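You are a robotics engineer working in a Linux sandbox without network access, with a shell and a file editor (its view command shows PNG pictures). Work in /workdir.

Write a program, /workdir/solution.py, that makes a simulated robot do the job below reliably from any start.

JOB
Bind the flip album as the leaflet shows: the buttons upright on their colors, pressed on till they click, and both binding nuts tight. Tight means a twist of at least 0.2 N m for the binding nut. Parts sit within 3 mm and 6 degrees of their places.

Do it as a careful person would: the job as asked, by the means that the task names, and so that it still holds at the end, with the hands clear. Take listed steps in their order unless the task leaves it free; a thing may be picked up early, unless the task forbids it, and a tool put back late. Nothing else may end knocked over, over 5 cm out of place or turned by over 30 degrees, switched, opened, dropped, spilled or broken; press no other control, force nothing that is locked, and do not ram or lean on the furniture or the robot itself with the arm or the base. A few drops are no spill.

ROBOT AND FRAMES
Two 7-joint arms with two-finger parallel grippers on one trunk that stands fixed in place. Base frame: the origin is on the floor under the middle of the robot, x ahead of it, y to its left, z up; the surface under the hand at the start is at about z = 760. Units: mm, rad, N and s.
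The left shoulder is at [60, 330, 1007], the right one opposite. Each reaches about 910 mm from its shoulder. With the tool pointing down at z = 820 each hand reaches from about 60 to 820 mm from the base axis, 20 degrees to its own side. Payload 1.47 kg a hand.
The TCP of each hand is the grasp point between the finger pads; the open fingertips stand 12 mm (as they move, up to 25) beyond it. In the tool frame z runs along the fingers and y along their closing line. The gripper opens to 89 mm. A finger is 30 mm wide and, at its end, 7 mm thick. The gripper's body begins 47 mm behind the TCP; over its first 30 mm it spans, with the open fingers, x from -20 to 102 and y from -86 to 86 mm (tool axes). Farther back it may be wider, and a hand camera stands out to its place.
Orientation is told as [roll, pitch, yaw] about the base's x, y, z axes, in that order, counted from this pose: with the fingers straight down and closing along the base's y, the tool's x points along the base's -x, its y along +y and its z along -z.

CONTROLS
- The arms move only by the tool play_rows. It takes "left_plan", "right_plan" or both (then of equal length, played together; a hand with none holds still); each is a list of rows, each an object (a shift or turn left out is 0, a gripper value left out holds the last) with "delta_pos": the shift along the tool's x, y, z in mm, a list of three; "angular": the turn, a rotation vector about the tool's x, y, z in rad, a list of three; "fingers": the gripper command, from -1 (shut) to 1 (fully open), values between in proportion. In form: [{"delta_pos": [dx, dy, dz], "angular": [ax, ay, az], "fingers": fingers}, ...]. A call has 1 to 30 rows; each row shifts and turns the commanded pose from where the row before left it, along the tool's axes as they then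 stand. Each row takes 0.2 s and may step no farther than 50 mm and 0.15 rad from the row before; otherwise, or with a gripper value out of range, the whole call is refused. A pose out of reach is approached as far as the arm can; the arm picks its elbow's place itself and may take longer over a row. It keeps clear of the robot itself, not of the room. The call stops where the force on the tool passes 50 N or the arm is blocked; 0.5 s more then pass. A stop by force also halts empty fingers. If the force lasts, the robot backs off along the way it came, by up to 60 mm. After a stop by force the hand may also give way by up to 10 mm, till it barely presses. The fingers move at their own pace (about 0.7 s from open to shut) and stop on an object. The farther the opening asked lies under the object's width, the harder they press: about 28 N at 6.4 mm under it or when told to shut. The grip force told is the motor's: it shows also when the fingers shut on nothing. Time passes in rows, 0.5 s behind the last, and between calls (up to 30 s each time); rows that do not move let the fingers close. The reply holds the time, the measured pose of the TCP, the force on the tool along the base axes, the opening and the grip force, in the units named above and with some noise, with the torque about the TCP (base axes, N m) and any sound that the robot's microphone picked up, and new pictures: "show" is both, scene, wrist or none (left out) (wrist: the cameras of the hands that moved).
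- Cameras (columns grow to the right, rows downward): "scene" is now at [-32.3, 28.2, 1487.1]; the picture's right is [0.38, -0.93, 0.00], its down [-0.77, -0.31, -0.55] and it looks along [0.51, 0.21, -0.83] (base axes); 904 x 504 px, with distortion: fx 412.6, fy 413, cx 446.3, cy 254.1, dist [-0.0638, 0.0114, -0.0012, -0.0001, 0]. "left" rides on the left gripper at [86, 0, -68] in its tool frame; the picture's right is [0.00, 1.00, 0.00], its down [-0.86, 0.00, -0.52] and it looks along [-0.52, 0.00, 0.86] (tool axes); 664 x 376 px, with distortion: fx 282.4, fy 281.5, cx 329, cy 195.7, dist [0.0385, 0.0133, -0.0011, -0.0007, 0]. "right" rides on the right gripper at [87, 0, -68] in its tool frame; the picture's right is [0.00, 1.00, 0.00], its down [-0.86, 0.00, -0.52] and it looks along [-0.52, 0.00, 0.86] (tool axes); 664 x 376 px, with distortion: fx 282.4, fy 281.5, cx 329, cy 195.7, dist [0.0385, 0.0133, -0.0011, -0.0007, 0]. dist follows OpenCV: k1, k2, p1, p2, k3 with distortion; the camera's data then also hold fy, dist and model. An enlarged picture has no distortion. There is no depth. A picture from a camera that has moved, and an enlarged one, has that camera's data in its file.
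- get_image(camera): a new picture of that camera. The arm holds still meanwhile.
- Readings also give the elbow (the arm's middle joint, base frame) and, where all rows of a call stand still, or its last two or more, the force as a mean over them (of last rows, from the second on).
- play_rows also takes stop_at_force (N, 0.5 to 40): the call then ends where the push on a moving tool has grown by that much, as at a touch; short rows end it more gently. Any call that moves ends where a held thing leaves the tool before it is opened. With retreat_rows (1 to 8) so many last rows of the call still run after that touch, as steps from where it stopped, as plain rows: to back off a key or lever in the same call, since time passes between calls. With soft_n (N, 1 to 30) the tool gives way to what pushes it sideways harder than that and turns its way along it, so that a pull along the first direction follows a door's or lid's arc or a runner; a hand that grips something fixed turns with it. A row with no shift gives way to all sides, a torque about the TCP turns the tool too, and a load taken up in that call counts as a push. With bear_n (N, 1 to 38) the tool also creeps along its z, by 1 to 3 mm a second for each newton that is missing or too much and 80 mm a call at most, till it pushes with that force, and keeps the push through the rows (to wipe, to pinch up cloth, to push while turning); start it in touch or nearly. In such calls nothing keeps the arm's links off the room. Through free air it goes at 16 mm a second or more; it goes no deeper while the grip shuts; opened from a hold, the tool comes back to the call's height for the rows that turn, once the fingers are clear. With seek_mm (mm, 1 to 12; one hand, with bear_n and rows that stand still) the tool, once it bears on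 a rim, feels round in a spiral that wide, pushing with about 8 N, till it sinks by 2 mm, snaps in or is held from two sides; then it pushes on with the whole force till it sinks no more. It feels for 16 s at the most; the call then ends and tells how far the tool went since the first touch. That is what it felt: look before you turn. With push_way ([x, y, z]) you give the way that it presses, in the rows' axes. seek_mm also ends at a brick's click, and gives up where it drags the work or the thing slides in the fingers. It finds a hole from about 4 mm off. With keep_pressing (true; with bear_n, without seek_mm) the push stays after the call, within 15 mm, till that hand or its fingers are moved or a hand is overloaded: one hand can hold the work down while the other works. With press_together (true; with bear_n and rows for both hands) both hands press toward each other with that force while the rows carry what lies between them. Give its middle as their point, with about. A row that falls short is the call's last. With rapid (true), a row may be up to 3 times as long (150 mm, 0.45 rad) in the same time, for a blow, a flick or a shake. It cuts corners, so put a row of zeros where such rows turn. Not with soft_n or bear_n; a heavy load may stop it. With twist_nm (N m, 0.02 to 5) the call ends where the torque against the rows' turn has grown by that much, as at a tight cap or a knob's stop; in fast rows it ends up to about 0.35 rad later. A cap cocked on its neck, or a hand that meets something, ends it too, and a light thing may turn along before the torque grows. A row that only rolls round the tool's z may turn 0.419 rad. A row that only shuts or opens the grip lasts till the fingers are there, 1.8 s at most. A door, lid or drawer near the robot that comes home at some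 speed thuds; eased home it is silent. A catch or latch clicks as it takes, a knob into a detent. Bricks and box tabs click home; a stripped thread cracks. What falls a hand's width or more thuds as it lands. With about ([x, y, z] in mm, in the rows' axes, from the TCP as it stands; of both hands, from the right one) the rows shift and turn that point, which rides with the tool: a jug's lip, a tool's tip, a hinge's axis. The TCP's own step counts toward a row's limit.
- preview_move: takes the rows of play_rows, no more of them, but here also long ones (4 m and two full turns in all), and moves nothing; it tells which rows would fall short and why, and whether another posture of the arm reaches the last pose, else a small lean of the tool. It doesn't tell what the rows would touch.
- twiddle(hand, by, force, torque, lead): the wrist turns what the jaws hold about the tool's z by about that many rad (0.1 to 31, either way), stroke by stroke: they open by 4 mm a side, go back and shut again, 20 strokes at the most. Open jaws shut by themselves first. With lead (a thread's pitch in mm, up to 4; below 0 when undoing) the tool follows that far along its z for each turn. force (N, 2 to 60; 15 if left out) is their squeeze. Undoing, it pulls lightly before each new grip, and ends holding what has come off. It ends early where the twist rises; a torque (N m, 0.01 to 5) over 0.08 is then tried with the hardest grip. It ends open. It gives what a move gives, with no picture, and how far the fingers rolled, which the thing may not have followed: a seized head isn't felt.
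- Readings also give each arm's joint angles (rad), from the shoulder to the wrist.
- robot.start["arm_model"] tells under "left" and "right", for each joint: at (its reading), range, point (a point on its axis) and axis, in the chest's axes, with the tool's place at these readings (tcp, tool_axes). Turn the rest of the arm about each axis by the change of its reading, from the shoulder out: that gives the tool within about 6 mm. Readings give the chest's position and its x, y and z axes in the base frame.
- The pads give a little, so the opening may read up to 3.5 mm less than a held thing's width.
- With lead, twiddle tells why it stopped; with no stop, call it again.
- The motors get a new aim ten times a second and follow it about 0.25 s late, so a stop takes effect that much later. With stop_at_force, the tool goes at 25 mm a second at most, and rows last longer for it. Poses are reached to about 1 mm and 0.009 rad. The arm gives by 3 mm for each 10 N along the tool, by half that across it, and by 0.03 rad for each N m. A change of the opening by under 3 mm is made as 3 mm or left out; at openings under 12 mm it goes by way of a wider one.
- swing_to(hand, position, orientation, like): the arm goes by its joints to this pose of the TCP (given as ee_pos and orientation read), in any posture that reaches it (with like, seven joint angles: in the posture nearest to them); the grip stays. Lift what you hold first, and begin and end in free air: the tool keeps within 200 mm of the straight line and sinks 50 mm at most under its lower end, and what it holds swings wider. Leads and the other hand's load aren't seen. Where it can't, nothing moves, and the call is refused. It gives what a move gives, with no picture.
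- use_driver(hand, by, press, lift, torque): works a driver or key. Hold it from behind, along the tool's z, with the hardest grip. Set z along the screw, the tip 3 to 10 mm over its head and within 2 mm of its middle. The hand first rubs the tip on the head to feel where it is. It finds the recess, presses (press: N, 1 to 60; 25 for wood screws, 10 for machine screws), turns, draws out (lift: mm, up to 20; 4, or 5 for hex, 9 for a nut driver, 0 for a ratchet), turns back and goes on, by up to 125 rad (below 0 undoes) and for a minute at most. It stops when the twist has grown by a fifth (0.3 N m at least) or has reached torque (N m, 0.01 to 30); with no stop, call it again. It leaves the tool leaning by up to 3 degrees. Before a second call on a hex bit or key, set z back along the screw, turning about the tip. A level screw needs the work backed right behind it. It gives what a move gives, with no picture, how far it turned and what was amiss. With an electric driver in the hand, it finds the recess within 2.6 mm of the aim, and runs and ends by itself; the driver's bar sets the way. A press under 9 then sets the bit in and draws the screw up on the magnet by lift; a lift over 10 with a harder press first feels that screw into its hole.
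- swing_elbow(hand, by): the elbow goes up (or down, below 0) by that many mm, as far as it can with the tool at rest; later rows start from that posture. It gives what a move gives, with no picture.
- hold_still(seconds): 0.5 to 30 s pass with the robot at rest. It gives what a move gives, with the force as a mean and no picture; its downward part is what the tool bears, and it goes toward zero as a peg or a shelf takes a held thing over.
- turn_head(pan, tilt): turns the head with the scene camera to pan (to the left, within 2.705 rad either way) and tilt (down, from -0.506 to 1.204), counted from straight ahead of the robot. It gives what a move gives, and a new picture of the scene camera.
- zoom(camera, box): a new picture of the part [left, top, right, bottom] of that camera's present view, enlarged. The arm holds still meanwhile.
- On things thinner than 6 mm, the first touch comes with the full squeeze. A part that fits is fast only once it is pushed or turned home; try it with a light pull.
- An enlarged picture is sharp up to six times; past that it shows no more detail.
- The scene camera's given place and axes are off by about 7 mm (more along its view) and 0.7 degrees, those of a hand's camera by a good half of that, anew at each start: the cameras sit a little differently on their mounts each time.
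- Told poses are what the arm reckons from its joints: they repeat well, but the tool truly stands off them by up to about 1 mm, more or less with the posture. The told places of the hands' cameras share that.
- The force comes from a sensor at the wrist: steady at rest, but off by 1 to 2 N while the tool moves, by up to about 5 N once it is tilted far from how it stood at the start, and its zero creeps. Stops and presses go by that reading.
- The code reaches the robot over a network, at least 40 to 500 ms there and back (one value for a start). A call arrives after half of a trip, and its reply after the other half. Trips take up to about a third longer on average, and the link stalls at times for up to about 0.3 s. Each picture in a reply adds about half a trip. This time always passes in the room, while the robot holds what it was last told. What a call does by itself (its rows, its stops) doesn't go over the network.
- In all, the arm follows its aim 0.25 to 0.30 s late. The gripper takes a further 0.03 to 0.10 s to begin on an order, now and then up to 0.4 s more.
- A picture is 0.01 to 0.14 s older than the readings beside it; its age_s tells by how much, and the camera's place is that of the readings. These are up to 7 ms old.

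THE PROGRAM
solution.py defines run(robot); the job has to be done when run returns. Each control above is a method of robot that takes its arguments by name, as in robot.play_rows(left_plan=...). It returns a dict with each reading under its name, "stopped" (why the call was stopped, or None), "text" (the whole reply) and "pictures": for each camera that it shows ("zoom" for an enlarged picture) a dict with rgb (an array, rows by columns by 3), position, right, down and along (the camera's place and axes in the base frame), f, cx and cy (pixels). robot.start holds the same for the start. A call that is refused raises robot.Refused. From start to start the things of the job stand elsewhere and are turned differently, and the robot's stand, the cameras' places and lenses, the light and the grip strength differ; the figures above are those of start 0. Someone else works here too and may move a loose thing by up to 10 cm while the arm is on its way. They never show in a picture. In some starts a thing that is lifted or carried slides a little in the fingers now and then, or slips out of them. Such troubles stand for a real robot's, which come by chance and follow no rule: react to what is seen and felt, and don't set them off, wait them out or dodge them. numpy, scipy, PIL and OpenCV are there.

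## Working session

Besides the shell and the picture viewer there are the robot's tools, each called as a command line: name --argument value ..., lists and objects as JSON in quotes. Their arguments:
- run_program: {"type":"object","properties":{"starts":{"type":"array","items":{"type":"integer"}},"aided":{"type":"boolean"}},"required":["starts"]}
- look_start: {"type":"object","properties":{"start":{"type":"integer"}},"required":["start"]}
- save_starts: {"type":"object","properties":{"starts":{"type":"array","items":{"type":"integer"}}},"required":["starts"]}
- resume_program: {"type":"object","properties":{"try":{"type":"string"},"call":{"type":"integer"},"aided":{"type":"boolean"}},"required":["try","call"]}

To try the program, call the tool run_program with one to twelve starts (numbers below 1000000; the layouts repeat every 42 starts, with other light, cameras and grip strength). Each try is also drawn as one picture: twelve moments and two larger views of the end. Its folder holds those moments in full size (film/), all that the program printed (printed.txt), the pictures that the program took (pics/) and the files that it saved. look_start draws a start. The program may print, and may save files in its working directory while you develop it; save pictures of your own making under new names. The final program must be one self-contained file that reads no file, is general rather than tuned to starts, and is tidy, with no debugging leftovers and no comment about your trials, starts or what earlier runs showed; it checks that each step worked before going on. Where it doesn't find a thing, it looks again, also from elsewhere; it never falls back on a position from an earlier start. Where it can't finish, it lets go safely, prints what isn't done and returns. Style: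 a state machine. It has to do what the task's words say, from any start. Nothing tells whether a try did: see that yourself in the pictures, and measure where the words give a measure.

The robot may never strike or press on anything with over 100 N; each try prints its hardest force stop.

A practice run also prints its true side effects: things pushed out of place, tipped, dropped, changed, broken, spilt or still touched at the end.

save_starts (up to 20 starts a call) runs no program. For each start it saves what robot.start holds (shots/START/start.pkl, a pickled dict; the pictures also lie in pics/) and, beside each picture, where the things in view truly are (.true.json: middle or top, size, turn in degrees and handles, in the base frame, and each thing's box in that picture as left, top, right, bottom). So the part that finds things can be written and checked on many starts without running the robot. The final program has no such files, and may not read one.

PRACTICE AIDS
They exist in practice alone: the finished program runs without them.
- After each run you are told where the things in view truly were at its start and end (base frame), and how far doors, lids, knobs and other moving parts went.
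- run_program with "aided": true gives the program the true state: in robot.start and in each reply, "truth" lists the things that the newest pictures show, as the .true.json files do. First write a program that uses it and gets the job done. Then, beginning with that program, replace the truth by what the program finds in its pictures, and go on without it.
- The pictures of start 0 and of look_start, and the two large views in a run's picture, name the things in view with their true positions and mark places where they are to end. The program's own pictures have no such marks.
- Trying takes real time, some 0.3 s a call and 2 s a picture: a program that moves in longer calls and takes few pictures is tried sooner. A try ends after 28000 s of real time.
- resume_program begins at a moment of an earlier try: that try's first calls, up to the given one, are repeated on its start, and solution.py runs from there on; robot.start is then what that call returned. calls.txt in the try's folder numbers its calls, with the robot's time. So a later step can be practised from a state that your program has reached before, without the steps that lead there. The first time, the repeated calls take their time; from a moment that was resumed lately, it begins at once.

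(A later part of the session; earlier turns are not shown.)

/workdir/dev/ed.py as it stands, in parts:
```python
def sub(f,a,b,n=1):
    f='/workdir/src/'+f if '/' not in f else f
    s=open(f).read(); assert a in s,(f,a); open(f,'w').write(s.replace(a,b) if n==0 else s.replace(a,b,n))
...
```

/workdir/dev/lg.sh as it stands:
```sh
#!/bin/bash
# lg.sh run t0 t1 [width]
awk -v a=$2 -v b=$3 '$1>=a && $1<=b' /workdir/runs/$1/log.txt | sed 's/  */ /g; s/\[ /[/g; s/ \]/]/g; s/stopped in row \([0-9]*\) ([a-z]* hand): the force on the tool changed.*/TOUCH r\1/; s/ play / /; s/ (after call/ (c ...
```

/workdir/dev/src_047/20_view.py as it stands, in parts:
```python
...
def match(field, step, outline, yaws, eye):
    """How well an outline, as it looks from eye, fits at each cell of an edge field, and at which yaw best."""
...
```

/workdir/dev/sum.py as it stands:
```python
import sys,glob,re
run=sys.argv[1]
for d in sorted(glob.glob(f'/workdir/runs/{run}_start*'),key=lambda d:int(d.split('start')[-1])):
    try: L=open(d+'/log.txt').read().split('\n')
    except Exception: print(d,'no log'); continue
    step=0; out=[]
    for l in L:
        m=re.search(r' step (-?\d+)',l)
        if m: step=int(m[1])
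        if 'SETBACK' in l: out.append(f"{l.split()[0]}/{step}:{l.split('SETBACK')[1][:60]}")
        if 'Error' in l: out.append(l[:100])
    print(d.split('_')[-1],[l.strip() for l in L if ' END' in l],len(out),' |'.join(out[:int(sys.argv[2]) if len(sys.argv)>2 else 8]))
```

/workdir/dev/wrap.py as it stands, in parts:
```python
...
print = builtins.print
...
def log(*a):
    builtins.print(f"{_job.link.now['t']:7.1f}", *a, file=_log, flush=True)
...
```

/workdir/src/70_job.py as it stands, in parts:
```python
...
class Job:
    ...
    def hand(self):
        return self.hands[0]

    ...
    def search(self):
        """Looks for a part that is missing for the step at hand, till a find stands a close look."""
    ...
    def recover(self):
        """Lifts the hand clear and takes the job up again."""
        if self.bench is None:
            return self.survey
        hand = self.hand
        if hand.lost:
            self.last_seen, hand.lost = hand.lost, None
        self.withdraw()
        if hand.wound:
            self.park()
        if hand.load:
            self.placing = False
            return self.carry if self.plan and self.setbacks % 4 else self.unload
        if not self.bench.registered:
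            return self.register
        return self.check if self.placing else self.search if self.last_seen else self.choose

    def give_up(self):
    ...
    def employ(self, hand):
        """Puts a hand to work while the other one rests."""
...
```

```bash
cd /workdir; cat > dev/slide.py <<'E'
import re,glob,sys,numpy as np,collections
D=collections.defaultdict(list)
for f in sum((glob.glob(f'runs/{p}*/log.txt') for p in sys.argv[1:]),[]):
    T=open(f).read()
    if 'DROP' in T: continue
    first=False
    for l in T.split('\n'):
        m=re.match(r'\s*[\d.]+ ([A-Z_]+) step (\d+)',l)
        if m: first=m[1]=='ALIGN'; step=int(m[2]); continue
        m=re.search(r'measure#\d+ (.*?) ([\d.]+) shift \[([^\]]*)\] turn \[([^\]]*)\]',l)
        if m and first:
            first=False; s=np.array(m[3].split(),float); t=np.array(m[4].split(),float)
            D[m[1].split()[-1]].append((s[2],np.hypot(*s[:2]),np.hypot(*t[:2]),float(m[2]),f,step))
for k,v in D.items():
    a=np.array([r[:4] for r in v]); print(k,len(v),'z',np.round(np.percentile(a[:,0],[0,1,10,50,90,99,100]),1),'xy',np.round(np.percentile(a[:,1],[50,99]),1),'tilt',np.round(np.percentile(a[:,2],[50,99]),1))
    print('   ',[(float(round(r[0],1)),float(round(r[1],1)),float(round(r[2])),r[4][5:-8],r[5]) for r in sorted(v,key=lambda r:r[0])[:6]])
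E
python dev/slide.py 03 04 053
```

```text
spacer 228 z [-2.5 -2.1 -1.1 -0.5  0.3  3.3  4.1] xy [0.6 1.6] tilt [0.3 2.3]
    [(-2.5, 0.9, 0.0, '043_start3', 8), (-2.1, 0.8, 0.0, '038_start13', 6), (-2.1, 1.2, 0.0, '034_start15', 0), (-2.0, 1.2, 1.0, '034_start59', 2), (-1.9, 1.2, 0.0, '038_start44', 6), (-1.9, 0.6, 0.0, '034_start19', 0)]
page 183 z [-3.8 -1.2 -0.5  0.1  0.6  1.   1.1] xy [0.4 1.5] tilt [1.  2.5]
    [(-3.8, 0.2, 0.0, '034_start14', 1), (-2.0, 2.5, 3.0, '043_start9', 3), (-1.0, 0.8, 0.0, '033_start49', 7), (-1.0, 3.5, 17.0, '047_start58', 7), (-0.8, 0.3, 1.0, '034_start59', 1), (-0.8, 0.6, 0.0, '033_start17', 3)]
cover 35 z [-4.2 -3.  -0.5 -0.   1.4  1.9  1.9] xy [0.4 1.3] tilt [0.8 1.6]
    [(-4.2, 0.4, 1.0, '038_start18', 9), (-0.7, 0.9, 1.0, '033_start17', 9), (-0.6, 0.9, 1.0, '033_start49', 9), (-0.5, 0.3, 1.0, '034_start15', 9), (-0.5, 0.5, 0.0, '034_start16', 9), (-0.4, 1.4, 1.0, '033_start12', 9)]
button 139 z [-1.6 -1.2 -0.9 -0.1  0.6  1.   1.1] xy [0.5 2.1] tilt [0.6 5.2]
    [(-1.6, 2.7, 5.0, '034_start18', 13), (-1.2, 0.2, 0.0, '033_start13', 10), (-1.1, 0.8, 1.0, '033_start11', 10), (-1.1, 0.2, 1.0, '034_start15', 11), (-1.1, 0.0, 0.0, '038_start42', 10), (-1.0, 0.3, 1.0, '033_start4', 13)]
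washer 71 z [-2.8 -2.  -0.7  0.1  1.   2.4  2.5] xy [0.5 1.8] tilt [0.8 6.2]
    [(-2.8, 1.8, 3.0, '043_start5', 15), (-1.6, 1.3, 0.0, '053_start89', 15), (-1.2, 0.6, 1.0, '043_start0', 15), (-1.0, 1.2, 1.0, '053_start89', 15), (-0.9, 0.6, 1.0, '034_start10', 14), (-0.9, 0.9, 2.0, '033_start12', 14)]
nut 69 z [-3.8 -3.6 -2.6 -0.8  0.1  0.3  0.4] xy [0.2 1.4] tilt [0.5 1.9]
    [(-3.8, 1.2, 1.0, '033_start11', 17), (-3.5, 1.1, 0.0, '034_start16', 16), (-3.4, 0.8, 0.0, '034_start10', 16), (-3.2, 0.0, 1.0, '034_start15', 16), (-2.9, 0.5, 0.0, '034_start14', 16), (-2.8, 1.2, 1.0, '033_start49', 16)]
```

```bash
cd /workdir; python dev/slide.py 038 04 053 | tail -2; grep -A1 'ALIGN step 1[67]' runs/053*/log.txt | grep measure | cut -c6-130
```

```text
nut 34 z [-1.8 -1.7 -1.  -0.2  0.2  0.4  0.4] xy [0.4 1.3] tilt [0.5 1.2]
    [(-1.8, 0.1, 0.0, '053_start91', 17), (-1.3, 0.5, 0.0, '038_start10', 17), (-1.3, 1.4, 0.0, '038_start10', 16), (-1.0, 1.0, 1.0, '053_start90', 16), (-0.9, 0.7, 0.0, '038_start44', 16), (-0.8, 0.4, 0.0, '053_start87', 17)]
053_start84/log.txt-  887.1    measure#87 nut 0.87 shift [ 0.05 -0.14 -0.07] turn [1.21 0.55 0.13] [505.8 218.4 861.9] yaw -7
053_start84/log.txt- 1142.3    measure#95 nut 0.86 shift [-0.06  0.1  -0.04] turn [ 0.11  0.01 -0.04] [496.8  129.   862.49] 
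053_start86/log.txt-  885.9    measure#88 nut 0.87 shift [ 0.1  -0.07 -0.56] turn [-0.22 -0.41  0.06] [517.89 106.16 860.56] 
053_start86/log.txt- 1099.3    measure#93 nut 0.87 shift [ 0.24 -0.24  0.32] turn [-0.63 -0.31  0.13] [501.4   30.08 862.02] 
053_start87/log.txt-  841.7    measure#96 nut 0.88 shift [ 0.05 -0.05 -0.52] turn [ 0.31 -0.21  0.11] [463.42 260.08 861.05] 
053_start87/log.txt- 1050.2    measure#101 nut 0.85 shift [ 0.29 -0.28 -0.8 ] turn [ 0.15 -0.44 -0.39] [455.26 189.68 861.01]
053_start88/log.txt-  994.8    measure#100 nut 0.89 shift [ 0.54 -0.46 -0.31] turn [-0.2  -0.04  6.96] [504.77 270.52 860.83]
053_start88/log.txt- 1244.0    measure#108 nut 0.91 shift [ 0.06 -0.06 -0.15] turn [0.57 0.08 0.39] [495.94 181.24 861.08] ya
053_start89/log.txt- 1024.0    measure#108 nut 0.77 shift [ 0.86 -0.74 -0.55] turn [ 0.05 -0.22  0.21] [655.39 101.53 861.04]
053_start89/log.txt- 1232.8    measure#113 nut 0.85 shift [0.05 0.05 0.37] turn [ 0.2  -0.27 -0.14] [655.14  40.25 862.27] ya
053_start90/log.txt-  803.4    measure#87 nut 0.83 shift [ 0.69 -0.66 -0.98] turn [ 0.62 -0.68  0.16] [551.9  209.92 860.22] 
053_start90/log.txt- 1021.5    measure#92 nut 0.89 shift [ 0.05 -0.1   0.21] turn [ 0.61 -0.   -0.26] [546.41 128.94 862.84] 
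053_start91/log.txt-  944.5    measure#88 nut 0.80 shift [ 0.55 -0.   -0.3 ] turn [ 0.09 -0.07 -0.02] [606.06  20.57 861.18] 
053_start91/log.txt- 1202.3    measure#96 nut 0.87 shift [ 0.04 -0.11 -1.84] turn [-0.09 -0.05 -0.28] [587.79 -72.69 860.88] 
053_start92/log.txt-  714.3    measure#87 nut 0.78 shift [ 0.34 -0.17 -0.42] turn [-0.3  -0.5  -0.02] [497.8  267.37 861.94] 
053_start92/log.txt-  915.6    measure#92 nut 0.83 shift [ 0.34 -0.3  -0.18] turn [ 0.32 -0.63  0.07] [507.03 191.18 861.71] 
053_start93/log.txt-  849.6    measure#89 nut 0.86 shift [ 0.02 -0.01 -0.45] turn [ 0.82 -0.19  0.11] [454.72 225.32 861.9 ] 
053_start93/log.txt- 1053.7    measure#94 nut 0.86 shift [-0.24  0.   -0.25] turn [-0.32 -0.41 -0.17] [454.77 139.77 861.54] 
```

```bash
cd /workdir; PYTHONPATH=dev python - <<'E'
from ed import *
sub('70_job.py',"""        if not self.bench.registered:
            return self.register
        return self.check if self.placing else self.search if self.last_seen else self.choose
""","""        if self.placing:
            return self.check
        if self.setbacks % 5 == 4:
            self.employ(self.hands[1])
        return self.register if not self.bench.registered else self.search if self.last_seen else self.choose
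""")
sub('70_job.py','''        """Lifts the hand clear and takes the job up again."""''','''        """Lifts the hand clear and takes the job up again, now and then with the other hand."""''')
E
./build.sh
```

```text
(no output)
```

run_program --starts '[85,94,95,96,97,98,99,100,101,102,103]' --aided true

```text
start 85: the program ran to its end; ended at 1263 s after 574 calls; force stops 0; side effects: none; picture: runs/054_start85/film.png
truly, at the start (base frame, mm): spacer strip middle [387.0, -140.0, 778.0], turned -90.0 degrees; green album page middle [423.0, 345.0, 779.0], turned -90.0 degrees; spacer strip middle [431.0, -140.0, 778.0], turned -90.0 degrees; cream album page middle [527.0, 500.0, 779.0], turned -90.0 degrees; spacer strip middle [475.0, -140.0, 778.0], turned -90.0 degrees; purple album page middle [423.0, 15.0, 779.0], turned -90.0 degrees; spacer strip middle [519.0, -140.0, 778.0], turned -90.0 degrees; orange album page middle [423.0, 500.0, 779.0], turned -90.0 degrees; spacer strip middle [563.0, -140.0, 778.0], turned -90.0 degrees; album front cover middle [527.0, 345.0, 778.0], turned -90.0 degrees; washer middle [395.0, 210.0, 776.0], turned -90.0 degrees; washer middle [395.0, 150.0, 776.0], turned -90.0 degrees; pumpkin button middle [508.0, 73.0, 771.0], turned 131.0 degrees; ghost button middle [582.0, -20.0, 771.0], turned 95.0 degrees; cat button middle [601.0, 102.0, 768.0], turned 57.0 degrees; bat button middle [593.0, 43.0, 770.0], turned -15.0 degrees
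truly, at the end (base frame, mm): spacer strip middle [495.0, 179.0, 816.0], turned -90.0 degrees; green album page middle [475.0, 179.0, 791.0], turned -90.0 degrees; spacer strip middle [495.0, 179.0, 800.0], turned -90.0 degrees; cream album page middle [475.0, 179.0, 799.0], turned -90.0 degrees; spacer strip middle [495.0, 179.0, 784.0], turned -90.0 degrees; purple album page middle [475.0, 179.0, 807.0], turned -90.0 degrees; spacer strip middle [495.0, 179.0, 792.0], turned -90.0 degrees; orange album page middle [475.0, 179.0, 815.0], turned -90.0 degrees; spacer strip middle [495.0, 179.0, 808.0], turned -90.0 degrees; album front cover middle [475.0, 179.0, 822.0], turned -90.0 degrees; washer middle [496.0, 219.0, 823.0], turned 60.0 degrees; washer middle [495.0, 139.0, 823.0], turned 58.0 degrees; pumpkin button middle [462.0, 221.0, 827.0], turned -89.0 degrees; ghost button middle [462.0, 193.0, 827.0], turned -90.0 degrees; cat button middle [462.0, 165.0, 827.0], turned -92.0 degrees; bat button middle [462.0, 137.0, 827.0], turned -90.0 degrees
The album is bound.

start 94: the program ran to its end; ended at 1626 s after 629 calls; force stops 0; side effects: none; picture: runs/054_start94/film.png
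truly, at the start (base frame, mm): spacer strip middle [437.0, -290.0, 778.0], turned -90.0 degrees; green album page middle [473.0, 195.0, 779.0], turned -90.0 degrees; spacer strip middle [481.0, -290.0, 778.0], turned -90.0 degrees; cream album page middle [577.0, 350.0, 779.0], turned -90.0 degrees; spacer strip middle [525.0, -290.0, 778.0], turned -90.0 degrees; purple album page middle [473.0, -135.0, 779.0], turned -90.0 degrees; spacer strip middle [569.0, -290.0, 778.0], turned -90.0 degrees; orange album page middle [473.0, 350.0, 779.0], turned -90.0 degrees; spacer strip middle [613.0, -290.0, 778.0], turned -90.0 degrees; album front cover middle [577.0, 195.0, 778.0], turned -90.0 degrees; washer middle [445.0, 60.0, 776.0], turned -90.0 degrees; washer middle [445.0, 0.0, 776.0], turned -90.0 degrees; pumpkin button middle [544.0, -73.0, 771.0], turned -5.0 degrees; ghost button middle [621.0, -187.0, 771.0], turned -73.0 degrees; cat button middle [639.0, -75.0, 771.0], turned 109.0 degrees; bat button middle [635.0, 302.0, 771.0], turned -83.0 degrees
truly, at the end (base frame, mm): spacer strip middle [545.0, 30.0, 816.0], turned -90.0 degrees; green album page middle [525.0, 30.0, 791.0], turned -91.0 degrees; spacer strip middle [545.0, 30.0, 800.0], turned -91.0 degrees; cream album page middle [525.0, 30.0, 799.0], turned -91.0 degrees; spacer strip middle [545.0, 30.0, 784.0], turned -91.0 degrees; purple album page middle [525.0, 30.0, 807.0], turned -91.0 degrees; spacer strip middle [545.0, 30.0, 792.0], turned -91.0 degrees; orange album page middle [525.0, 30.0, 815.0], turned -91.0 degrees; spacer strip middle [545.0, 30.0, 808.0], turned -91.0 degrees; album front cover middle [525.0, 30.0, 822.0], turned -90.0 degrees; washer middle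 [545.0, 70.0, 823.0], turned 50.0 degrees; washer middle [545.0, -10.0, 823.0], turned 28.0 degrees; pumpkin button middle [512.0, 72.0, 827.0], turned -90.0 degrees; ghost button middle [512.0, 44.0, 827.0], turned -90.0 degrees; cat button middle [512.0, 16.0, 827.0], turned -90.0 degrees; bat button middle [512.0, -12.0, 827.0], turned -91.0 degrees
The album is bound.

start 95: the program ran to its end; ended at 1217 s after 507 calls; force stops 0; side effects: none; picture: runs/054_start95/film.png
truly, at the start (base frame, mm): spacer strip middle [337.0, -140.0, 778.0], turned -90.0 degrees; green album page middle [373.0, 345.0, 779.0], turned -90.0 degrees; spacer strip middle [381.0, -140.0, 778.0], turned -90.0 degrees; cream album page middle [477.0, 500.0, 779.0], turned -90.0 degrees; spacer strip middle [425.0, -140.0, 778.0], turned -90.0 degrees; purple album page middle [373.0, 15.0, 779.0], turned -90.0 degrees; spacer strip middle [469.0, -140.0, 778.0], turned -90.0 degrees; orange album page middle [373.0, 500.0, 779.0], turned -90.0 degrees; spacer strip middle [513.0, -140.0, 778.0], turned -90.0 degrees; album front cover middle [477.0, 345.0, 778.0], turned -90.0 degrees; washer middle [345.0, 210.0, 776.0], turned -90.0 degrees; washer middle [345.0, 150.0, 776.0], turned -90.0 degrees; pumpkin button middle [422.0, -242.0, 765.0], turned 179.0 degrees; ghost button middle [501.0, 198.0, 771.0], turned 65.0 degrees; cat button middle [304.0, 132.0, 769.0], turned -1.0 degrees; bat button middle [431.0, 4.0, 771.0], turned 59.0 degrees
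truly, at the end (base frame, mm): spacer strip middle [445.0, 179.0, 816.0], turned -91.0 degrees; green album page middle [425.0, 180.0, 791.0], turned -91.0 degrees; spacer strip middle [445.0, 179.0, 800.0], turned -91.0 degrees; cream album page middle [425.0, 179.0, 799.0], turned -91.0 degrees; spacer strip middle [445.0, 179.0, 784.0], turned -91.0 degrees; purple album page middle [425.0, 180.0, 807.0], turned -91.0 degrees; spacer strip middle [445.0, 179.0, 792.0], turned -91.0 degrees; orange album page middle [425.0, 180.0, 815.0], turned -91.0 degrees; spacer strip middle [445.0, 179.0, 808.0], turned -91.0 degrees; album front cover middle [425.0, 180.0, 822.0], turned -90.0 degrees; washer middle [446.0, 219.0, 823.0], turned 7.0 degrees; washer middle [445.0, 140.0, 823.0], turned 53.0 degrees; pumpkin button middle [412.0, 222.0, 827.0], turned -89.0 degrees; ghost button middle [412.0, 194.0, 827.0], turned -89.0 degrees; cat button middle [412.0, 166.0, 827.0], turned -90.0 degrees; bat button middle [412.0, 138.0, 827.0], turned -91.0 degrees
The album is bound.

start 96: the program ran to its end; ended at 1302 s after 571 calls; force stops 0; side effects: none; picture: runs/054_start96/film.png
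truly, at the start (base frame, mm): spacer strip middle [487.0, -140.0, 778.0], turned -90.0 degrees; green album page middle [523.0, 345.0, 779.0], turned -90.0 degrees; spacer strip middle [531.0, -140.0, 778.0], turned -90.0 degrees; cream album page middle [627.0, 500.0, 779.0], turned -90.0 degrees; spacer strip middle [575.0, -140.0, 778.0], turned -90.0 degrees; purple album page middle [523.0, 15.0, 779.0], turned -90.0 degrees; spacer strip middle [619.0, -140.0, 778.0], turned -90.0 degrees; orange album page middle [523.0, 500.0, 779.0], turned -90.0 degrees; spacer strip middle [663.0, -140.0, 778.0], turned -90.0 degrees; album front cover middle [627.0, 345.0, 778.0], turned -90.0 degrees; washer middle [495.0, 210.0, 776.0], turned -90.0 degrees; washer middle [495.0, 150.0, 776.0], turned -90.0 degrees; pumpkin button middle [456.0, 15.0, 770.0], turned 104.0 degrees; ghost button middle [524.0, 113.0, 771.0], turned 122.0 degrees; cat button middle [592.0, -37.0, 771.0], turned 17.0 degrees; bat button middle [694.0, -55.0, 769.0], turned 151.0 degrees
truly, at the end (base frame, mm): spacer strip middle [596.0, 181.0, 808.0], turned -90.0 degrees; green album page middle [576.0, 180.0, 791.0], turned -90.0 degrees; spacer strip middle [595.0, 180.0, 800.0], turned -90.0 degrees; cream album page middle [575.0, 180.0, 799.0], turned -90.0 degrees; spacer strip middle [596.0, 181.0, 784.0], turned -90.0 degrees; purple album page middle [575.0, 181.0, 807.0], turned -90.0 degrees; spacer strip middle [596.0, 180.0, 792.0], turned 90.0 degrees; orange album page middle [576.0, 180.0, 815.0], turned -90.0 degrees; spacer strip middle [596.0, 180.0, 816.0], turned -90.0 degrees; album front cover middle [576.0, 181.0, 822.0], turned -90.0 degrees; washer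 middle [596.0, 220.0, 823.0], turned 37.0 degrees; washer middle [596.0, 140.0, 823.0], turned 1.0 degrees; pumpkin button middle [563.0, 223.0, 827.0], turned -91.0 degrees; ghost button middle [563.0, 195.0, 827.0], turned -90.0 degrees; cat button middle [563.0, 167.0, 827.0], turned -91.0 degrees; bat button middle [563.0, 139.0, 827.0], turned -91.0 degrees
The album is bound.

start 97: the program ran to its end; ended at 1347 s after 600 calls; force stops 0; side effects: none; picture: runs/054_start97/film.png
truly, at the start (base frame, mm): spacer strip middle [537.0, -190.0, 778.0], turned -90.0 degrees; green album page middle [573.0, 295.0, 779.0], turned -90.0 degrees; spacer strip middle [581.0, -190.0, 778.0], turned -90.0 degrees; cream album page middle [677.0, 450.0, 779.0], turned -90.0 degrees; spacer strip middle [625.0, -190.0, 778.0], turned -90.0 degrees; purple album page middle [573.0, -35.0, 779.0], turned -90.0 degrees; spacer strip middle [669.0, -190.0, 778.0], turned -90.0 degrees; orange album page middle [573.0, 450.0, 779.0], turned -90.0 degrees; spacer strip middle [713.0, -190.0, 778.0], turned -90.0 degrees; album front cover middle [677.0, 295.0, 778.0], turned -90.0 degrees; washer middle [545.0, 160.0, 776.0], turned -90.0 degrees; washer middle [545.0, 100.0, 776.0], turned -90.0 degrees; pumpkin button middle [502.0, 200.0, 768.0], turned 111.0 degrees; ghost button middle [665.0, -46.0, 771.0], turned -105.0 degrees; cat button middle [557.0, 61.0, 771.0], turned -39.0 degrees; bat button middle [504.0, -186.0, 769.0], turned 167.0 degrees
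truly, at the end (base frame, mm): spacer strip middle [645.0, 130.0, 784.0], turned -90.0 degrees; green album page middle [625.0, 130.0, 791.0], turned -90.0 degrees; spacer strip middle [645.0, 130.0, 808.0], turned 89.0 degrees; cream album page middle [625.0, 130.0, 799.0], turned -90.0 degrees; spacer strip middle [645.0, 130.0, 792.0], turned -90.0 degrees; purple album page middle [625.0, 130.0, 807.0], turned -91.0 degrees; spacer strip middle [645.0, 130.0, 800.0], turned -90.0 degrees; orange album page middle [625.0, 130.0, 815.0], turned -90.0 degrees; spacer strip middle [646.0, 130.0, 816.0], turned -91.0 degrees; album front cover middle [625.0, 130.0, 822.0], turned -91.0 degrees; washer middle [646.0, 170.0, 823.0], turned 62.0 degrees; washer middle [645.0, 90.0, 823.0], turned 10.0 degrees; pumpkin button middle [613.0, 173.0, 827.0], turned -91.0 degrees; ghost button middle [613.0, 145.0, 827.0], turned -91.0 degrees; cat button middle [612.0, 117.0, 827.0], turned -90.0 degrees; bat button middle [612.0, 89.0, 827.0], turned -90.0 degrees
The album is bound.

start 98: the program ran to its end; ended at 1327 s after 588 calls; force stops 0; side effects: none; picture: runs/054_start98/film.png
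truly, at the start (base frame, mm): spacer strip middle [487.0, -190.0, 778.0], turned -90.0 degrees; green album page middle [523.0, 295.0, 779.0], turned -90.0 degrees; spacer strip middle [531.0, -190.0, 778.0], turned -90.0 degrees; cream album page middle [627.0, 450.0, 779.0], turned -90.0 degrees; spacer strip middle [575.0, -190.0, 778.0], turned -90.0 degrees; purple album page middle [523.0, -35.0, 779.0], turned -90.0 degrees; spacer strip middle [619.0, -190.0, 778.0], turned -90.0 degrees; orange album page middle [523.0, 450.0, 779.0], turned -90.0 degrees; spacer strip middle [663.0, -190.0, 778.0], turned -90.0 degrees; album front cover middle [627.0, 295.0, 778.0], turned -90.0 degrees; washer middle [495.0, 160.0, 776.0], turned -90.0 degrees; washer middle [495.0, 100.0, 776.0], turned -90.0 degrees; pumpkin button middle [702.0, -168.0, 765.0], turned 161.0 degrees; ghost button middle [671.0, 193.0, 771.0], turned 5.0 degrees; cat button middle [453.0, -22.0, 768.0], turned -160.0 degrees; bat button middle [684.0, 72.0, 771.0], turned -112.0 degrees
truly, at the end (base frame, mm): spacer strip middle [595.0, 130.0, 816.0], turned -90.0 degrees; green album page middle [575.0, 130.0, 791.0], turned -91.0 degrees; spacer strip middle [594.0, 130.0, 800.0], turned -90.0 degrees; cream album page middle [575.0, 130.0, 799.0], turned -91.0 degrees; spacer strip middle [595.0, 130.0, 784.0], turned 89.0 degrees; purple album page middle [575.0, 130.0, 807.0], turned -91.0 degrees; spacer strip middle [595.0, 129.0, 792.0], turned 89.0 degrees; orange album page middle [575.0, 130.0, 815.0], turned -90.0 degrees; spacer strip middle [595.0, 130.0, 808.0], turned 89.0 degrees; album front cover middle [575.0, 130.0, 822.0], turned -91.0 degrees; washer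 middle [595.0, 170.0, 823.0], turned 53.0 degrees; washer middle [594.0, 90.0, 823.0], turned 52.0 degrees; pumpkin button middle [563.0, 173.0, 827.0], turned -91.0 degrees; ghost button middle [562.0, 145.0, 827.0], turned -91.0 degrees; cat button middle [562.0, 117.0, 826.0], turned -90.0 degrees; bat button middle [562.0, 89.0, 826.0], turned -92.0 degrees
The album is bound.

start 99: the program ran to its end; ended at 1367 s after 595 calls; force stops 0; side effects: none; picture: runs/054_start99/film.png
truly, at the start (base frame, mm): spacer strip middle [487.0, -140.0, 778.0], turned -90.0 degrees; green album page middle [523.0, 345.0, 779.0], turned -90.0 degrees; spacer strip middle [531.0, -140.0, 778.0], turned -90.0 degrees; cream album page middle [627.0, 500.0, 779.0], turned -90.0 degrees; spacer strip middle [575.0, -140.0, 778.0], turned -90.0 degrees; purple album page middle [523.0, 15.0, 779.0], turned -90.0 degrees; spacer strip middle [619.0, -140.0, 778.0], turned -90.0 degrees; orange album page middle [523.0, 500.0, 779.0], turned -90.0 degrees; spacer strip middle [663.0, -140.0, 778.0], turned -90.0 degrees; album front cover middle [627.0, 345.0, 778.0], turned -90.0 degrees; washer middle [495.0, 210.0, 776.0], turned -90.0 degrees; washer middle [495.0, 150.0, 776.0], turned -90.0 degrees; pumpkin button middle [701.0, 65.0, 768.0], turned -175.0 degrees; ghost button middle [648.0, 120.0, 771.0], turned -164.0 degrees; cat button middle [616.0, 32.0, 771.0], turned -159.0 degrees; bat button middle [461.0, 110.0, 771.0], turned -101.0 degrees
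truly, at the end (base frame, mm): spacer strip middle [595.0, 180.0, 808.0], turned -90.0 degrees; green album page middle [575.0, 180.0, 791.0], turned -91.0 degrees; spacer strip middle [595.0, 180.0, 800.0], turned -91.0 degrees; cream album page middle [575.0, 180.0, 799.0], turned -91.0 degrees; spacer strip middle [595.0, 180.0, 784.0], turned -91.0 degrees; purple album page middle [575.0, 180.0, 807.0], turned -91.0 degrees; spacer strip middle [595.0, 180.0, 792.0], turned 90.0 degrees; orange album page middle [575.0, 180.0, 815.0], turned -91.0 degrees; spacer strip middle [595.0, 180.0, 816.0], turned 89.0 degrees; album front cover middle [575.0, 180.0, 822.0], turned -91.0 degrees; washer middle [595.0, 220.0, 823.0], turned -33.0 degrees; washer middle [594.0, 140.0, 823.0], turned -19.0 degrees; pumpkin button middle [563.0, 222.0, 827.0], turned -91.0 degrees; ghost button middle [563.0, 194.0, 827.0], turned -91.0 degrees; cat button middle [562.0, 166.0, 827.0], turned -91.0 degrees; bat button middle [562.0, 138.0, 827.0], turned -91.0 degrees
The album is bound.

start 100: the program ran to its end; ended at 1201 s after 562 calls; force stops 0; side effects: none; picture: runs/054_start100/film.png
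truly, at the start (base frame, mm): spacer strip middle [437.0, -240.0, 778.0], turned -90.0 degrees; green album page middle [473.0, 245.0, 779.0], turned -90.0 degrees; spacer strip middle [481.0, -240.0, 778.0], turned -90.0 degrees; cream album page middle [577.0, 400.0, 779.0], turned -90.0 degrees; spacer strip middle [525.0, -240.0, 778.0], turned -90.0 degrees; purple album page middle [473.0, -85.0, 779.0], turned -90.0 degrees; spacer strip middle [569.0, -240.0, 778.0], turned -90.0 degrees; orange album page middle [473.0, 400.0, 779.0], turned -90.0 degrees; spacer strip middle [613.0, -240.0, 778.0], turned -90.0 degrees; album front cover middle [577.0, 245.0, 778.0], turned -90.0 degrees; washer middle [445.0, 110.0, 776.0], turned -90.0 degrees; washer middle [445.0, 50.0, 776.0], turned -90.0 degrees; pumpkin button middle [403.0, -129.0, 769.0], turned 63.0 degrees; ghost button middle [553.0, -87.0, 771.0], turned 131.0 degrees; cat button middle [647.0, -62.0, 769.0], turned 38.0 degrees; bat button middle [403.0, -57.0, 769.0], turned 10.0 degrees
truly, at the end (base frame, mm): spacer strip middle [545.0, 80.0, 816.0], turned -91.0 degrees; green album page middle [525.0, 80.0, 791.0], turned -91.0 degrees; spacer strip middle [545.0, 80.0, 800.0], turned -91.0 degrees; cream album page middle [525.0, 80.0, 799.0], turned -91.0 degrees; spacer strip middle [545.0, 80.0, 784.0], turned -91.0 degrees; purple album page middle [525.0, 80.0, 807.0], turned -91.0 degrees; spacer strip middle [545.0, 80.0, 792.0], turned -91.0 degrees; orange album page middle [525.0, 80.0, 815.0], turned -91.0 degrees; spacer strip middle [545.0, 79.0, 808.0], turned -91.0 degrees; album front cover middle [525.0, 80.0, 822.0], turned -91.0 degrees; washer middle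 [545.0, 120.0, 823.0], turned -66.0 degrees; washer middle [544.0, 40.0, 823.0], turned 106.0 degrees; pumpkin button middle [513.0, 122.0, 827.0], turned -91.0 degrees; ghost button middle [513.0, 94.0, 827.0], turned -91.0 degrees; cat button middle [512.0, 66.0, 827.0], turned -90.0 degrees; bat button middle [512.0, 38.0, 827.0], turned -90.0 degrees
The album is bound.

start 101: the program ran to its end; ended at 1442 s after 604 calls; force stops 0; side effects: none; picture: runs/054_start101/film.png
truly, at the start (base frame, mm): spacer strip middle [537.0, -240.0, 778.0], turned -90.0 degrees; green album page middle [573.0, 245.0, 779.0], turned -90.0 degrees; spacer strip middle [581.0, -240.0, 778.0], turned -90.0 degrees; cream album page middle [677.0, 400.0, 779.0], turned -90.0 degrees; spacer strip middle [625.0, -240.0, 778.0], turned -90.0 degrees; purple album page middle [573.0, -85.0, 779.0], turned -90.0 degrees; spacer strip middle [669.0, -240.0, 778.0], turned -90.0 degrees; orange album page middle [573.0, 400.0, 779.0], turned -90.0 degrees; spacer strip middle [713.0, -240.0, 778.0], turned -90.0 degrees; album front cover middle [677.0, 245.0, 778.0], turned -90.0 degrees; washer middle [545.0, 110.0, 776.0], turned -90.0 degrees; washer middle [545.0, 50.0, 776.0], turned -90.0 degrees; pumpkin button middle [757.0, -254.0, 765.0], turned -123.0 degrees; ghost button middle [671.0, -330.0, 769.0], turned -83.0 degrees; cat button middle [645.0, -103.0, 771.0], turned 23.0 degrees; bat button middle [643.0, -153.0, 771.0], turned -133.0 degrees
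truly, at the end (base frame, mm): spacer strip middle [645.0, 79.0, 816.0], turned 90.0 degrees; green album page middle [625.0, 79.0, 791.0], turned -90.0 degrees; spacer strip middle [645.0, 79.0, 800.0], turned 90.0 degrees; cream album page middle [625.0, 79.0, 799.0], turned -90.0 degrees; spacer strip middle [645.0, 79.0, 784.0], turned 90.0 degrees; purple album page middle [625.0, 79.0, 807.0], turned -90.0 degrees; spacer strip middle [645.0, 79.0, 792.0], turned 90.0 degrees; orange album page middle [625.0, 79.0, 815.0], turned -90.0 degrees; spacer strip middle [645.0, 79.0, 808.0], turned 90.0 degrees; album front cover middle [625.0, 79.0, 822.0], turned -90.0 degrees; washer middle [645.0, 119.0, 823.0], turned 9.0 degrees; washer middle [645.0, 39.0, 823.0], turned 7.0 degrees; pumpkin button middle [613.0, 121.0, 827.0], turned -91.0 degrees; ghost button middle [612.0, 93.0, 827.0], turned -91.0 degrees; cat button middle [612.0, 65.0, 827.0], turned -91.0 degrees; bat button middle [612.0, 37.0, 827.0], turned -91.0 degrees
The album is bound.

start 102: the program ran to its end; ended at 1227 s after 567 calls; force stops 0; side effects: none; picture: runs/054_start102/film.png
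truly, at the start (base frame, mm): spacer strip middle [437.0, -190.0, 778.0], turned -90.0 degrees; green album page middle [473.0, 295.0, 779.0], turned -90.0 degrees; spacer strip middle [481.0, -190.0, 778.0], turned -90.0 degrees; cream album page middle [577.0, 450.0, 779.0], turned -90.0 degrees; spacer strip middle [525.0, -190.0, 778.0], turned -90.0 degrees; purple album page middle [473.0, -35.0, 779.0], turned -90.0 degrees; spacer strip middle [569.0, -190.0, 778.0], turned -90.0 degrees; orange album page middle [473.0, 450.0, 779.0], turned -90.0 degrees; spacer strip middle [613.0, -190.0, 778.0], turned -90.0 degrees; album front cover middle [577.0, 295.0, 778.0], turned -90.0 degrees; washer middle [445.0, 160.0, 776.0], turned -90.0 degrees; washer middle [445.0, 100.0, 776.0], turned -90.0 degrees; pumpkin button middle [586.0, 138.0, 771.0], turned -104.0 degrees; ghost button middle [653.0, -111.0, 765.0], turned 61.0 degrees; cat button middle [630.0, -65.0, 771.0], turned -51.0 degrees; bat button middle [647.0, 256.0, 769.0], turned 45.0 degrees
truly, at the end (base frame, mm): spacer strip middle [545.0, 130.0, 816.0], turned -91.0 degrees; green album page middle [525.0, 130.0, 791.0], turned -91.0 degrees; spacer strip middle [545.0, 130.0, 800.0], turned -91.0 degrees; cream album page middle [525.0, 130.0, 799.0], turned -91.0 degrees; spacer strip middle [545.0, 129.0, 784.0], turned -91.0 degrees; purple album page middle [525.0, 130.0, 807.0], turned -91.0 degrees; spacer strip middle [545.0, 129.0, 792.0], turned -91.0 degrees; orange album page middle [525.0, 129.0, 815.0], turned -91.0 degrees; spacer strip middle [545.0, 130.0, 808.0], turned -91.0 degrees; album front cover middle [525.0, 129.0, 822.0], turned -90.0 degrees; washer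 middle [545.0, 169.0, 823.0], turned 6.0 degrees; washer middle [544.0, 89.0, 823.0], turned -40.0 degrees; pumpkin button middle [512.0, 171.0, 827.0], turned -91.0 degrees; ghost button middle [512.0, 143.0, 827.0], turned -90.0 degrees; cat button middle [512.0, 115.0, 827.0], turned -90.0 degrees; bat button middle [511.0, 87.0, 827.0], turned -90.0 degrees
The album is bound.

start 103: the program ran to its end; ended at 1140 s after 524 calls; force stops 0; side effects: none; picture: runs/054_start103/film.png
truly, at the start (base frame, mm): spacer strip middle [437.0, -140.0, 778.0], turned -90.0 degrees; green album page middle [473.0, 345.0, 779.0], turned -90.0 degrees; spacer strip middle [481.0, -140.0, 778.0], turned -90.0 degrees; cream album page middle [577.0, 500.0, 779.0], turned -90.0 degrees; spacer strip middle [525.0, -140.0, 778.0], turned -90.0 degrees; purple album page middle [473.0, 15.0, 779.0], turned -90.0 degrees; spacer strip middle [569.0, -140.0, 778.0], turned -90.0 degrees; orange album page middle [473.0, 500.0, 779.0], turned -90.0 degrees; spacer strip middle [613.0, -140.0, 778.0], turned -90.0 degrees; album front cover middle [577.0, 345.0, 778.0], turned -90.0 degrees; washer middle [445.0, 210.0, 776.0], turned -90.0 degrees; washer middle [445.0, 150.0, 776.0], turned -90.0 degrees; pumpkin button middle [541.0, 81.0, 771.0], turned -142.0 degrees; ghost button middle [594.0, 186.0, 771.0], turned -127.0 degrees; cat button middle [658.0, -14.0, 765.0], turned -39.0 degrees; bat button middle [645.0, 45.0, 769.0], turned 14.0 degrees
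truly, at the end (base frame, mm): spacer strip middle [545.0, 181.0, 816.0], turned -90.0 degrees; green album page middle [525.0, 181.0, 791.0], turned -90.0 degrees; spacer strip middle [545.0, 181.0, 800.0], turned -90.0 degrees; cream album page middle [525.0, 181.0, 799.0], turned -90.0 degrees; spacer strip middle [546.0, 181.0, 784.0], turned -90.0 degrees; purple album page middle [525.0, 181.0, 807.0], turned -90.0 degrees; spacer strip middle [545.0, 181.0, 792.0], turned -90.0 degrees; orange album page middle [526.0, 181.0, 815.0], turned -90.0 degrees; spacer strip middle [546.0, 181.0, 808.0], turned -90.0 degrees; album front cover middle [525.0, 181.0, 822.0], turned -90.0 degrees; washer middle [546.0, 221.0, 823.0], turned 30.0 degrees; washer middle [546.0, 141.0, 823.0], turned -52.0 degrees; pumpkin button middle [512.0, 223.0, 827.0], turned -89.0 degrees; ghost button middle [512.0, 195.0, 827.0], turned -90.0 degrees; cat button middle [513.0, 167.0, 827.0], turned -90.0 degrees; bat button middle [513.0, 139.0, 827.0], turned -90.0 degrees
The album is bound.
```

```bash
cd /workdir; python dev/sum.py 054 700; python - <<'E'
import re,glob
for f in sorted(glob.glob('runs/05[34]*/log.txt')):
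    T=open(f).read()
    tz=[]
    for seg in re.split(r'TIGHTEN step',T)[1:]:
        seg=seg.split('CHECK step')[0]
        tz.append(max(float(x) for x in re.findall(r'Tz (-?[\d.]+)',seg)))
    print(f[5:-8],'twist',tz,'snaps',T.count('snap'),'push',T.count('PUSH step'),'swivel',T.count('SWIVEL'),'relay',T.count('SET_DOWN'),'drag',T.count('DRAG step'),'crack' in T, 'thud' in T)
E
```

```text
start85 ['1262.9 END 18'] 1 620.8/13: the bat button is not where it was seen
start94 ['1626.3 END 18'] 9 683.4/11: the ghost button did not go on |696.8/11: the ghost button did not go on |710.5/11: the ghost button did not go on |724.0/11: the ghost button did not go on |1246.3/17: the fingers met something over the nut |1271.9/17: the fingers met something over the nut |1302.0/17: the nut slipped out of the fingers |1323.1/17: the fingers met something over the nut |1364.1/17: the nut slipped out of the fingers
start95 ['1216.4 END 18'] 1 225.6/4: the spacer slipped out of the fingers
start96 ['1301.6 END 18'] 0 
start97 ['1347.1 END 18'] 2 745.9/12: the fingers did not get hold of the cat button |754.9/12: the cat button is not where it was seen
start98 ['1326.5 END 18'] 3 300.8/5: the purple page slipped out of the fingers |645.7/11: the fingers did not get hold of the ghost button |654.6/11: the ghost button is not where it was seen
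start99 ['1366.7 END 18'] 4 491.3/9: the front cover slipped out of the fingers |1067.3/17: the nut slipped out of the fingers |1133.0/17: the fingers did not get hold of the nut |1142.0/17: the nut is not where it was seen
start100 ['1201.3 END 18'] 0 
start101 ['1442.1 END 18'] 0 
start102 ['1226.5 END 18'] 0 
start103 ['1140.0 END 18'] 0 
053_start84 twist [0.29, 0.29] snaps 4 push 0 swivel 0 relay 1 drag 0 False False
053_start85 twist [] snaps 3 push 0 swivel 0 relay 1 drag 0 False False
053_start86 twist [0.33, 0.29] snaps 4 push 0 swivel 0 relay 2 drag 0 False False
053_start87 twist [0.25, 0.26] snaps 4 push 0 swivel 0 relay 2 drag 0 False False
053_start88 twist [0.27, 0.28] snaps 4 push 0 swivel 0 relay 2 drag 1 False False
053_start89 twist [0.3, 0.32] snaps 4 push 2 swivel 0 relay 4 drag 0 False False
053_start90 twist [0.25, 0.26] snaps 4 push 0 swivel 0 relay 1 drag 0 False False
053_start91 twist [0.28, 0.29] snaps 4 push 0 swivel 0 relay 2 drag 0 False False
053_start92 twist [0.31, 0.31] snaps 4 push 0 swivel 0 relay 1 drag 0 False False
053_start93 twist [0.28, 0.29] snaps 4 push 0 swivel 0 relay 3 drag 0 False False
054_start100 twist [0.28, 0.27] snaps 4 push 0 swivel 0 relay 1 drag 0 False False
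054_start101 twist [0.24, 0.24] snaps 4 push 0 swivel 0 relay 2 drag 0 False False
054_start102 twist [0.34, 0.3] snaps 4 push 0 swivel 0 relay 2 drag 0 False False
054_start103 twist [0.32, 0.32] snaps 4 push 0 swivel 0 relay 2 drag 0 False False
054_start85 twist [0.31, 0.3] snaps 4 push 0 swivel 0 relay 2 drag 0 False False
054_start94 twist [0.28, 0.32] snaps 4 push 0 swivel 0 relay 1 drag 1 False False
054_start95 twist [0.27, 0.29] snaps 4 push 0 swivel 0 relay 0 drag 0 False False
054_start96 twist [0.3, 0.32] snaps 4 push 1 swivel 0 relay 3 drag 0 False False
054_start97 twist [0.29, 0.35] snaps 4 push 0 swivel 0 relay 4 drag 0 False False
054_start98 twist [0.26, 0.27] snaps 4 push 0 swivel 0 relay 1 drag 0 False False
054_start99 twist [0.29, 0.33] snaps 4 push 0 swivel 0 relay 3 drag 0 False False
```

```bash
cd /workdir; dev/lg.sh 054_start94 640 760 200 | grep -v 'CHOOSE\|RECOVER'
```

```text
 645.1 c306 l 23 [328.6 540.1 1060.4] [-0. 0. 1.8] F [-0.5 -0.2 0.4] w 69.6 0.1 q [-0.4 -0.5 -0.2 2.2 -0.1 1.4 -1.9] 
 646.7 c307 swin l 0 [329.7 539.8 1060.3] [0. -0. 1.81] F [-0.6 -0.2 0.5] w 69.6 0.0 
 652.3 c308 r 22 [616.4 -170.4 885.9] [-0. 0. 1.87] F [-0.6 -0.4 0.1] w 69.6 0.0 q [0.3 0.4 0. 1.7 -0. 1. 1.6] 
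 652.3 measure#60 ghost button 0.96 shift [-0.27 2.71 -0.08] tilt 0 [620.97 -186.29 775.81] yaw 17.6 lean [0.2 -0.2] | err [-0.01 0.72 -0.19] true yaw -73.0 tilt 0
 652.3 plan ghost button right BIND gap 12 w 22 G [0. 0. 16.92] yaw 90.0 lean [0. 0.] tool [621. -186.38 792.98] yaw 107.6 lean [0. 0.] goal [511.58 43.78 830.6] yaw 0.3 lean [0. 0.] cpu 0.0
 652.3 PICK step 11 (c 309)
 656.4 c310 r 5 [621.6 -186.9 859.9] [0. 0. 1.88] F [-0.2 -0.4 0.5] w 33.6 0.1 
 659.5 c311 r 10 3.0 [621.6 -187.1 814.6] [0. 0. 1.88] F [-0.3 -0.3 0.2] w 33.6 0.1 
 662.3 c312 r 9 3.0 [621.5 -187.1 804.3] [0. 0. 1.88] F [-0.4 -0.2 0.2] w 33.6 0.0 
 665.1 c313 r 9 3.0 [621.7 -186.9 792.6] [0. 0. 1.88] F [-0.5 -0.3 0.3] w 33.6 0.1 
 667.2 c314 r 1 [621.8 -186.9 792.8] [0. 0. 1.88] F [-0.5 -0.2 0.3] w 22.0 20.4 
 668.8 c315 r 3 [621.5 -187.1 804.9] [0. 0. 1.88] F [-0.5 -0.2 0.] w 22.0 20.9 
 668.8 CARRY step 11 (c 315)
 672.6 c316 r 14 [511.6 57.8 871.4] [0. -0. 1.57] F [-0.5 0. 0.2] w 21.7 19.5 q [0.7 0.5 0. 1.6 -0. 1. 2.3] 
 672.6 ALIGN step 11 (c 316)
 672.6 measure#61 ghost button 0.87 shift [-0.03 -0.77 0.54] turn [0.07 -0.1 -35.35] [511.57 57.92 855.] yaw -35.6 lean [0.3 -0.1] | err [-0.42 -0.06 0.] true yaw -125.0 tilt 0
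 672.6 mark#62 0.76 shift [-0.5 0.34 0.99]
 672.6 album shift [-0.5 0.34 0.99] [524.15 30.18 781.79] yaw 0.3 lean [0. 0.]
 672.6 INSERT step 11 (c 318)
 678.8 c319 r 5 [510.9 44.4 872.] [-0. 0. 2.19] F [-0.4 -0.1 0.1] w 21.7 19.6 
 681.4 c320 r 8 3.0 [511.5 43.7 857.7] [0. 0. 2.2] F [-0.4 -0.2 0.3] w 21.7 20.1 
 683.4 c321 r 5 3.0 [512.1 44.3 856.4] [-0. 0. 2.2] F [-0.1 -0.2 2.] w 21.7 20.3 
 683.4 !! SETBACK the ghost button did not go on
 685.0 c322 r 3 [511.1 43.9 875.7] [0. 0. 2.2] F [-0.3 -0.1 0.1] w 21.7 19.6 
 685.0 CARRY step 11 (c 322)
 686.7 c323 r 3 [501.5 61.2 870.] [0. 0. 2.2] F [-0.4 0. 0.4] w 21.7 19.2 
 686.7 ALIGN step 11 (c 323)
 686.7 measure#63 ghost button 0.87 shift [-0.02 0.04 -0.04] turn [-0.02 0.06 0.16] [501.4 61.22 853.56] yaw 0.3 lean [-0.1 0.1] | err [-0.61 0.21 0.56] true yaw -90.0 tilt 0
 686.7 mark#64 0.79 shift [-0.1 0.28 -0.24]
 686.7 album shift [-0.1 0.28 -0.24] [524.06 30.46 781.56] yaw 0.3 lean [0. 0.]
 686.7 INSERT step 11 (c 325)
 692.0 c326 r 2 [511.4 44.4 870.4] [0. 0. 2.2] F [-0.5 -0.2 -0.3] w 21.7 19.8 
 694.7 c327 r 8 3.0 [511.2 44.6 857.9] [0. 0. 2.2] F [-0.3 -0.3 0.1] w 21.7 20.0 
 696.8 c328 r 5 3.0 [511.2 44.6 856.6] [0. 0. 2.2] F [-0.5 -0.4 0.6] w 21.7 19.4 TOUCH r5
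 696.8 !! SETBACK the ghost button did not go on
 698.5 c329 r 3 [511.7 44.3 876.2] [0. 0. 2.2] F [-0.3 -0.6 0.] w 21.7 19.8 
 698.5 CARRY step 11 (c 329)
 700.2 c330 r 3 [501.7 60.8 870.3] [0. 0. 2.2] F [-0.5 -0.4 0.4] w 21.7 19.6 
 700.2 ALIGN step 11 (c 330)
 700.2 measure#65 ghost button 0.87 shift [0. -0.01 0.01] turn [0.01 0. 0.02] [501.6 60.81 853.87] yaw 0.4 lean [-0.1 0.1] | err [-0.41 0.81 0.87] true yaw -90.0 tilt 0
 700.2 mark#66 0.78 shift [0.33 0.31 0.42]
 700.2 album shift [0.33 0.31 0.42] [524.38 30.77 781.97] yaw 0.3 lean [0. 0.]
 700.2 INSERT step 11 (c 332)
 705.6 c333 r 2 [511.4 43.4 870.5] [0. 0. 2.2] F [-0.4 -0.2 -0.1] w 21.7 19.8 
 708.2 c334 r 8 3.0 [511.2 43.7 858.1] [0. 0. 2.2] F [-0.2 -0.2 0.1] w 21.7 19.3 
 710.5 c335 r 5 3.0 [511.6 44. 856.5] [0. 0. 2.2] F [-0.4 -0.6 0.9] w 21.7 19.6 TOUCH r5
 710.5 !! SETBACK the ghost button did not go on
 712.1 c336 r 3 [511.6 43.6 876.7] [0. 0. 2.2] F [-0.4 -0.2 -0.3] w 21.7 20.2 
 712.1 CARRY step 11 (c 336)
 714.0 c337 r 4 [499.4 65.8 870.5] [-0. 0.01 2.19] F [-0.1 -0.2 0.5] w 21.7 20.1 
 714.0 ALIGN step 11 (c 337)
 714.0 measure#67 ghost button 0.88 shift [-0. 0.01 -0.01] turn [-0.01 0. 0.03] [499.43 65.84 854.06] yaw 0.3 lean [-0. -0.4] | err [0.46 0.84 0.06] true yaw -90.0 tilt 0
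 714.0 mark#68 0.81 shift [0.66 -0.01 -0.]
 714.0 album shift [0.66 -0.01 -0.] [525.05 30.75 781.97] yaw 0.3 lean [0. 0.]
 714.0 INSERT step 11 (c 339)
 719.4 c340 r 2 [511.5 45.1 870.8] [-0. 0.01 2.19] F [-0.2 -0.2 0.] w 21.7 19.8 
 722.0 c341 r 8 3.0 [512.3 45.2 858.3] [0. 0. 2.19] F [-0.3 -0.3 0.1] w 21.7 19.6 
 724.0 c342 r 5 3.0 [512.3 45.5 856.4] [0. 0. 2.19] F [-0.4 -0.5 2.2] w 21.7 19.4 
 724.0 !! SETBACK the ghost button did not go on
 725.7 c343 r 3 [512.1 45.2 875.2] [0. 0. 2.19] F [-0.3 -0.2 0.1] w 21.7 19.8 
 725.7 UNLOAD step 11 (c 343)
 725.7 CARRY step 11 (c 343)
 729.3 c344 r 10 [594.9 28.3 816.] [-0. 0. -3.05] F [0. -0.2 0.2] w 21.7 19.6 
 729.3 SET_DOWN step 11 (c 344)
 732.1 c345 r 9 3.0 [595.5 28.5 798.7] [-0. 0. -3.05] F [-0.4 -0.1 -0.1] w 21.7 20.0 
 734.9 c346 r 8 3.0 [595.4 28.5 792.6] [-0. 0. -3.05] F [-0.1 0. 0.7] w 21.7 20.1 TOUCH r8
 736.3 c347 r 1 [595.4 28.5 792.5] [-0. 0. -3.05] F [-0.3 0.1 0.3] w 25.9 0.1 
 738.1 c348 r 4 [595.7 28.3 823.6] [-0. 0. -3.05] F [-0.4 -0.1 0.] w 25.9 0.1 
 738.1 plan ghost button right BIND gap 12 w 22 G [0. 0. 16.92] yaw 90.0 lean [0. 0.] tool [595.28 28.33 792.92] yaw 149.9 lean [0. 0.] goal [511.98 44.69 831.77] yaw 0.3 lean [0. 0.] cpu 0.0
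 738.1 LOOK step 11 (c 348)
 740.7 c349 r 7 [577.1 38.5 886.3] [-0. 0.01 2.62] F [-0.1 -0.2 0.1] w 70.0 0.0 
 740.7 measure#69 ghost button 0.93 shift [-0.16 0.74 0.23] tilt 0 [595.12 29.04 776.23] yaw 59.7 lean [0.3 0.] | err [0.12 0.07 0.23] true yaw -30.0 tilt 0
 740.7 plan ghost button right BIND gap 12 w 22 G [0. -8. 16.92] yaw -90.0 lean [0. 0.] tool [601.95 25.05 792.9] yaw -30.3 lean [0. 0.] goal [511.98 44.69 831.77] yaw 0.3 lean [0. 0.] cpu 0.0
 740.7 PICK step 11 (c 350)
 749.0 c351 r 25 [601.8 25.1 823.2] [-0. -0.01 -0.53] F [-0.3 -0.3 0.1] w 33.9 0.1 q [0.1 0.9 0.7 1.3 -0.6 1.1 -1.7] 
 751.6 c352 r 8 3.0 [602. 24.7 815.8] [-0. -0.01 -0.53] F [-0.3 -0.4 0.3] w 33.9 0.0 
 754.2 c353 r 8 3.0 [602.4 24.4 804.4] [0. -0. -0.53] F [-0.2 -0.5 0.2] w 33.9 0.0 
 757.1 c354 r 9 3.0 [602.6 24.8 793.3] [0. -0. -0.53] F [-0.2 -0.2 0.2] w 33.9 0.1 
 759.0 c355 r 1 [602.4 25.1 793.1] [0. 0.01 -0.53] F [-0.3 -0.1 0.2] w 22.0 20.6 
```

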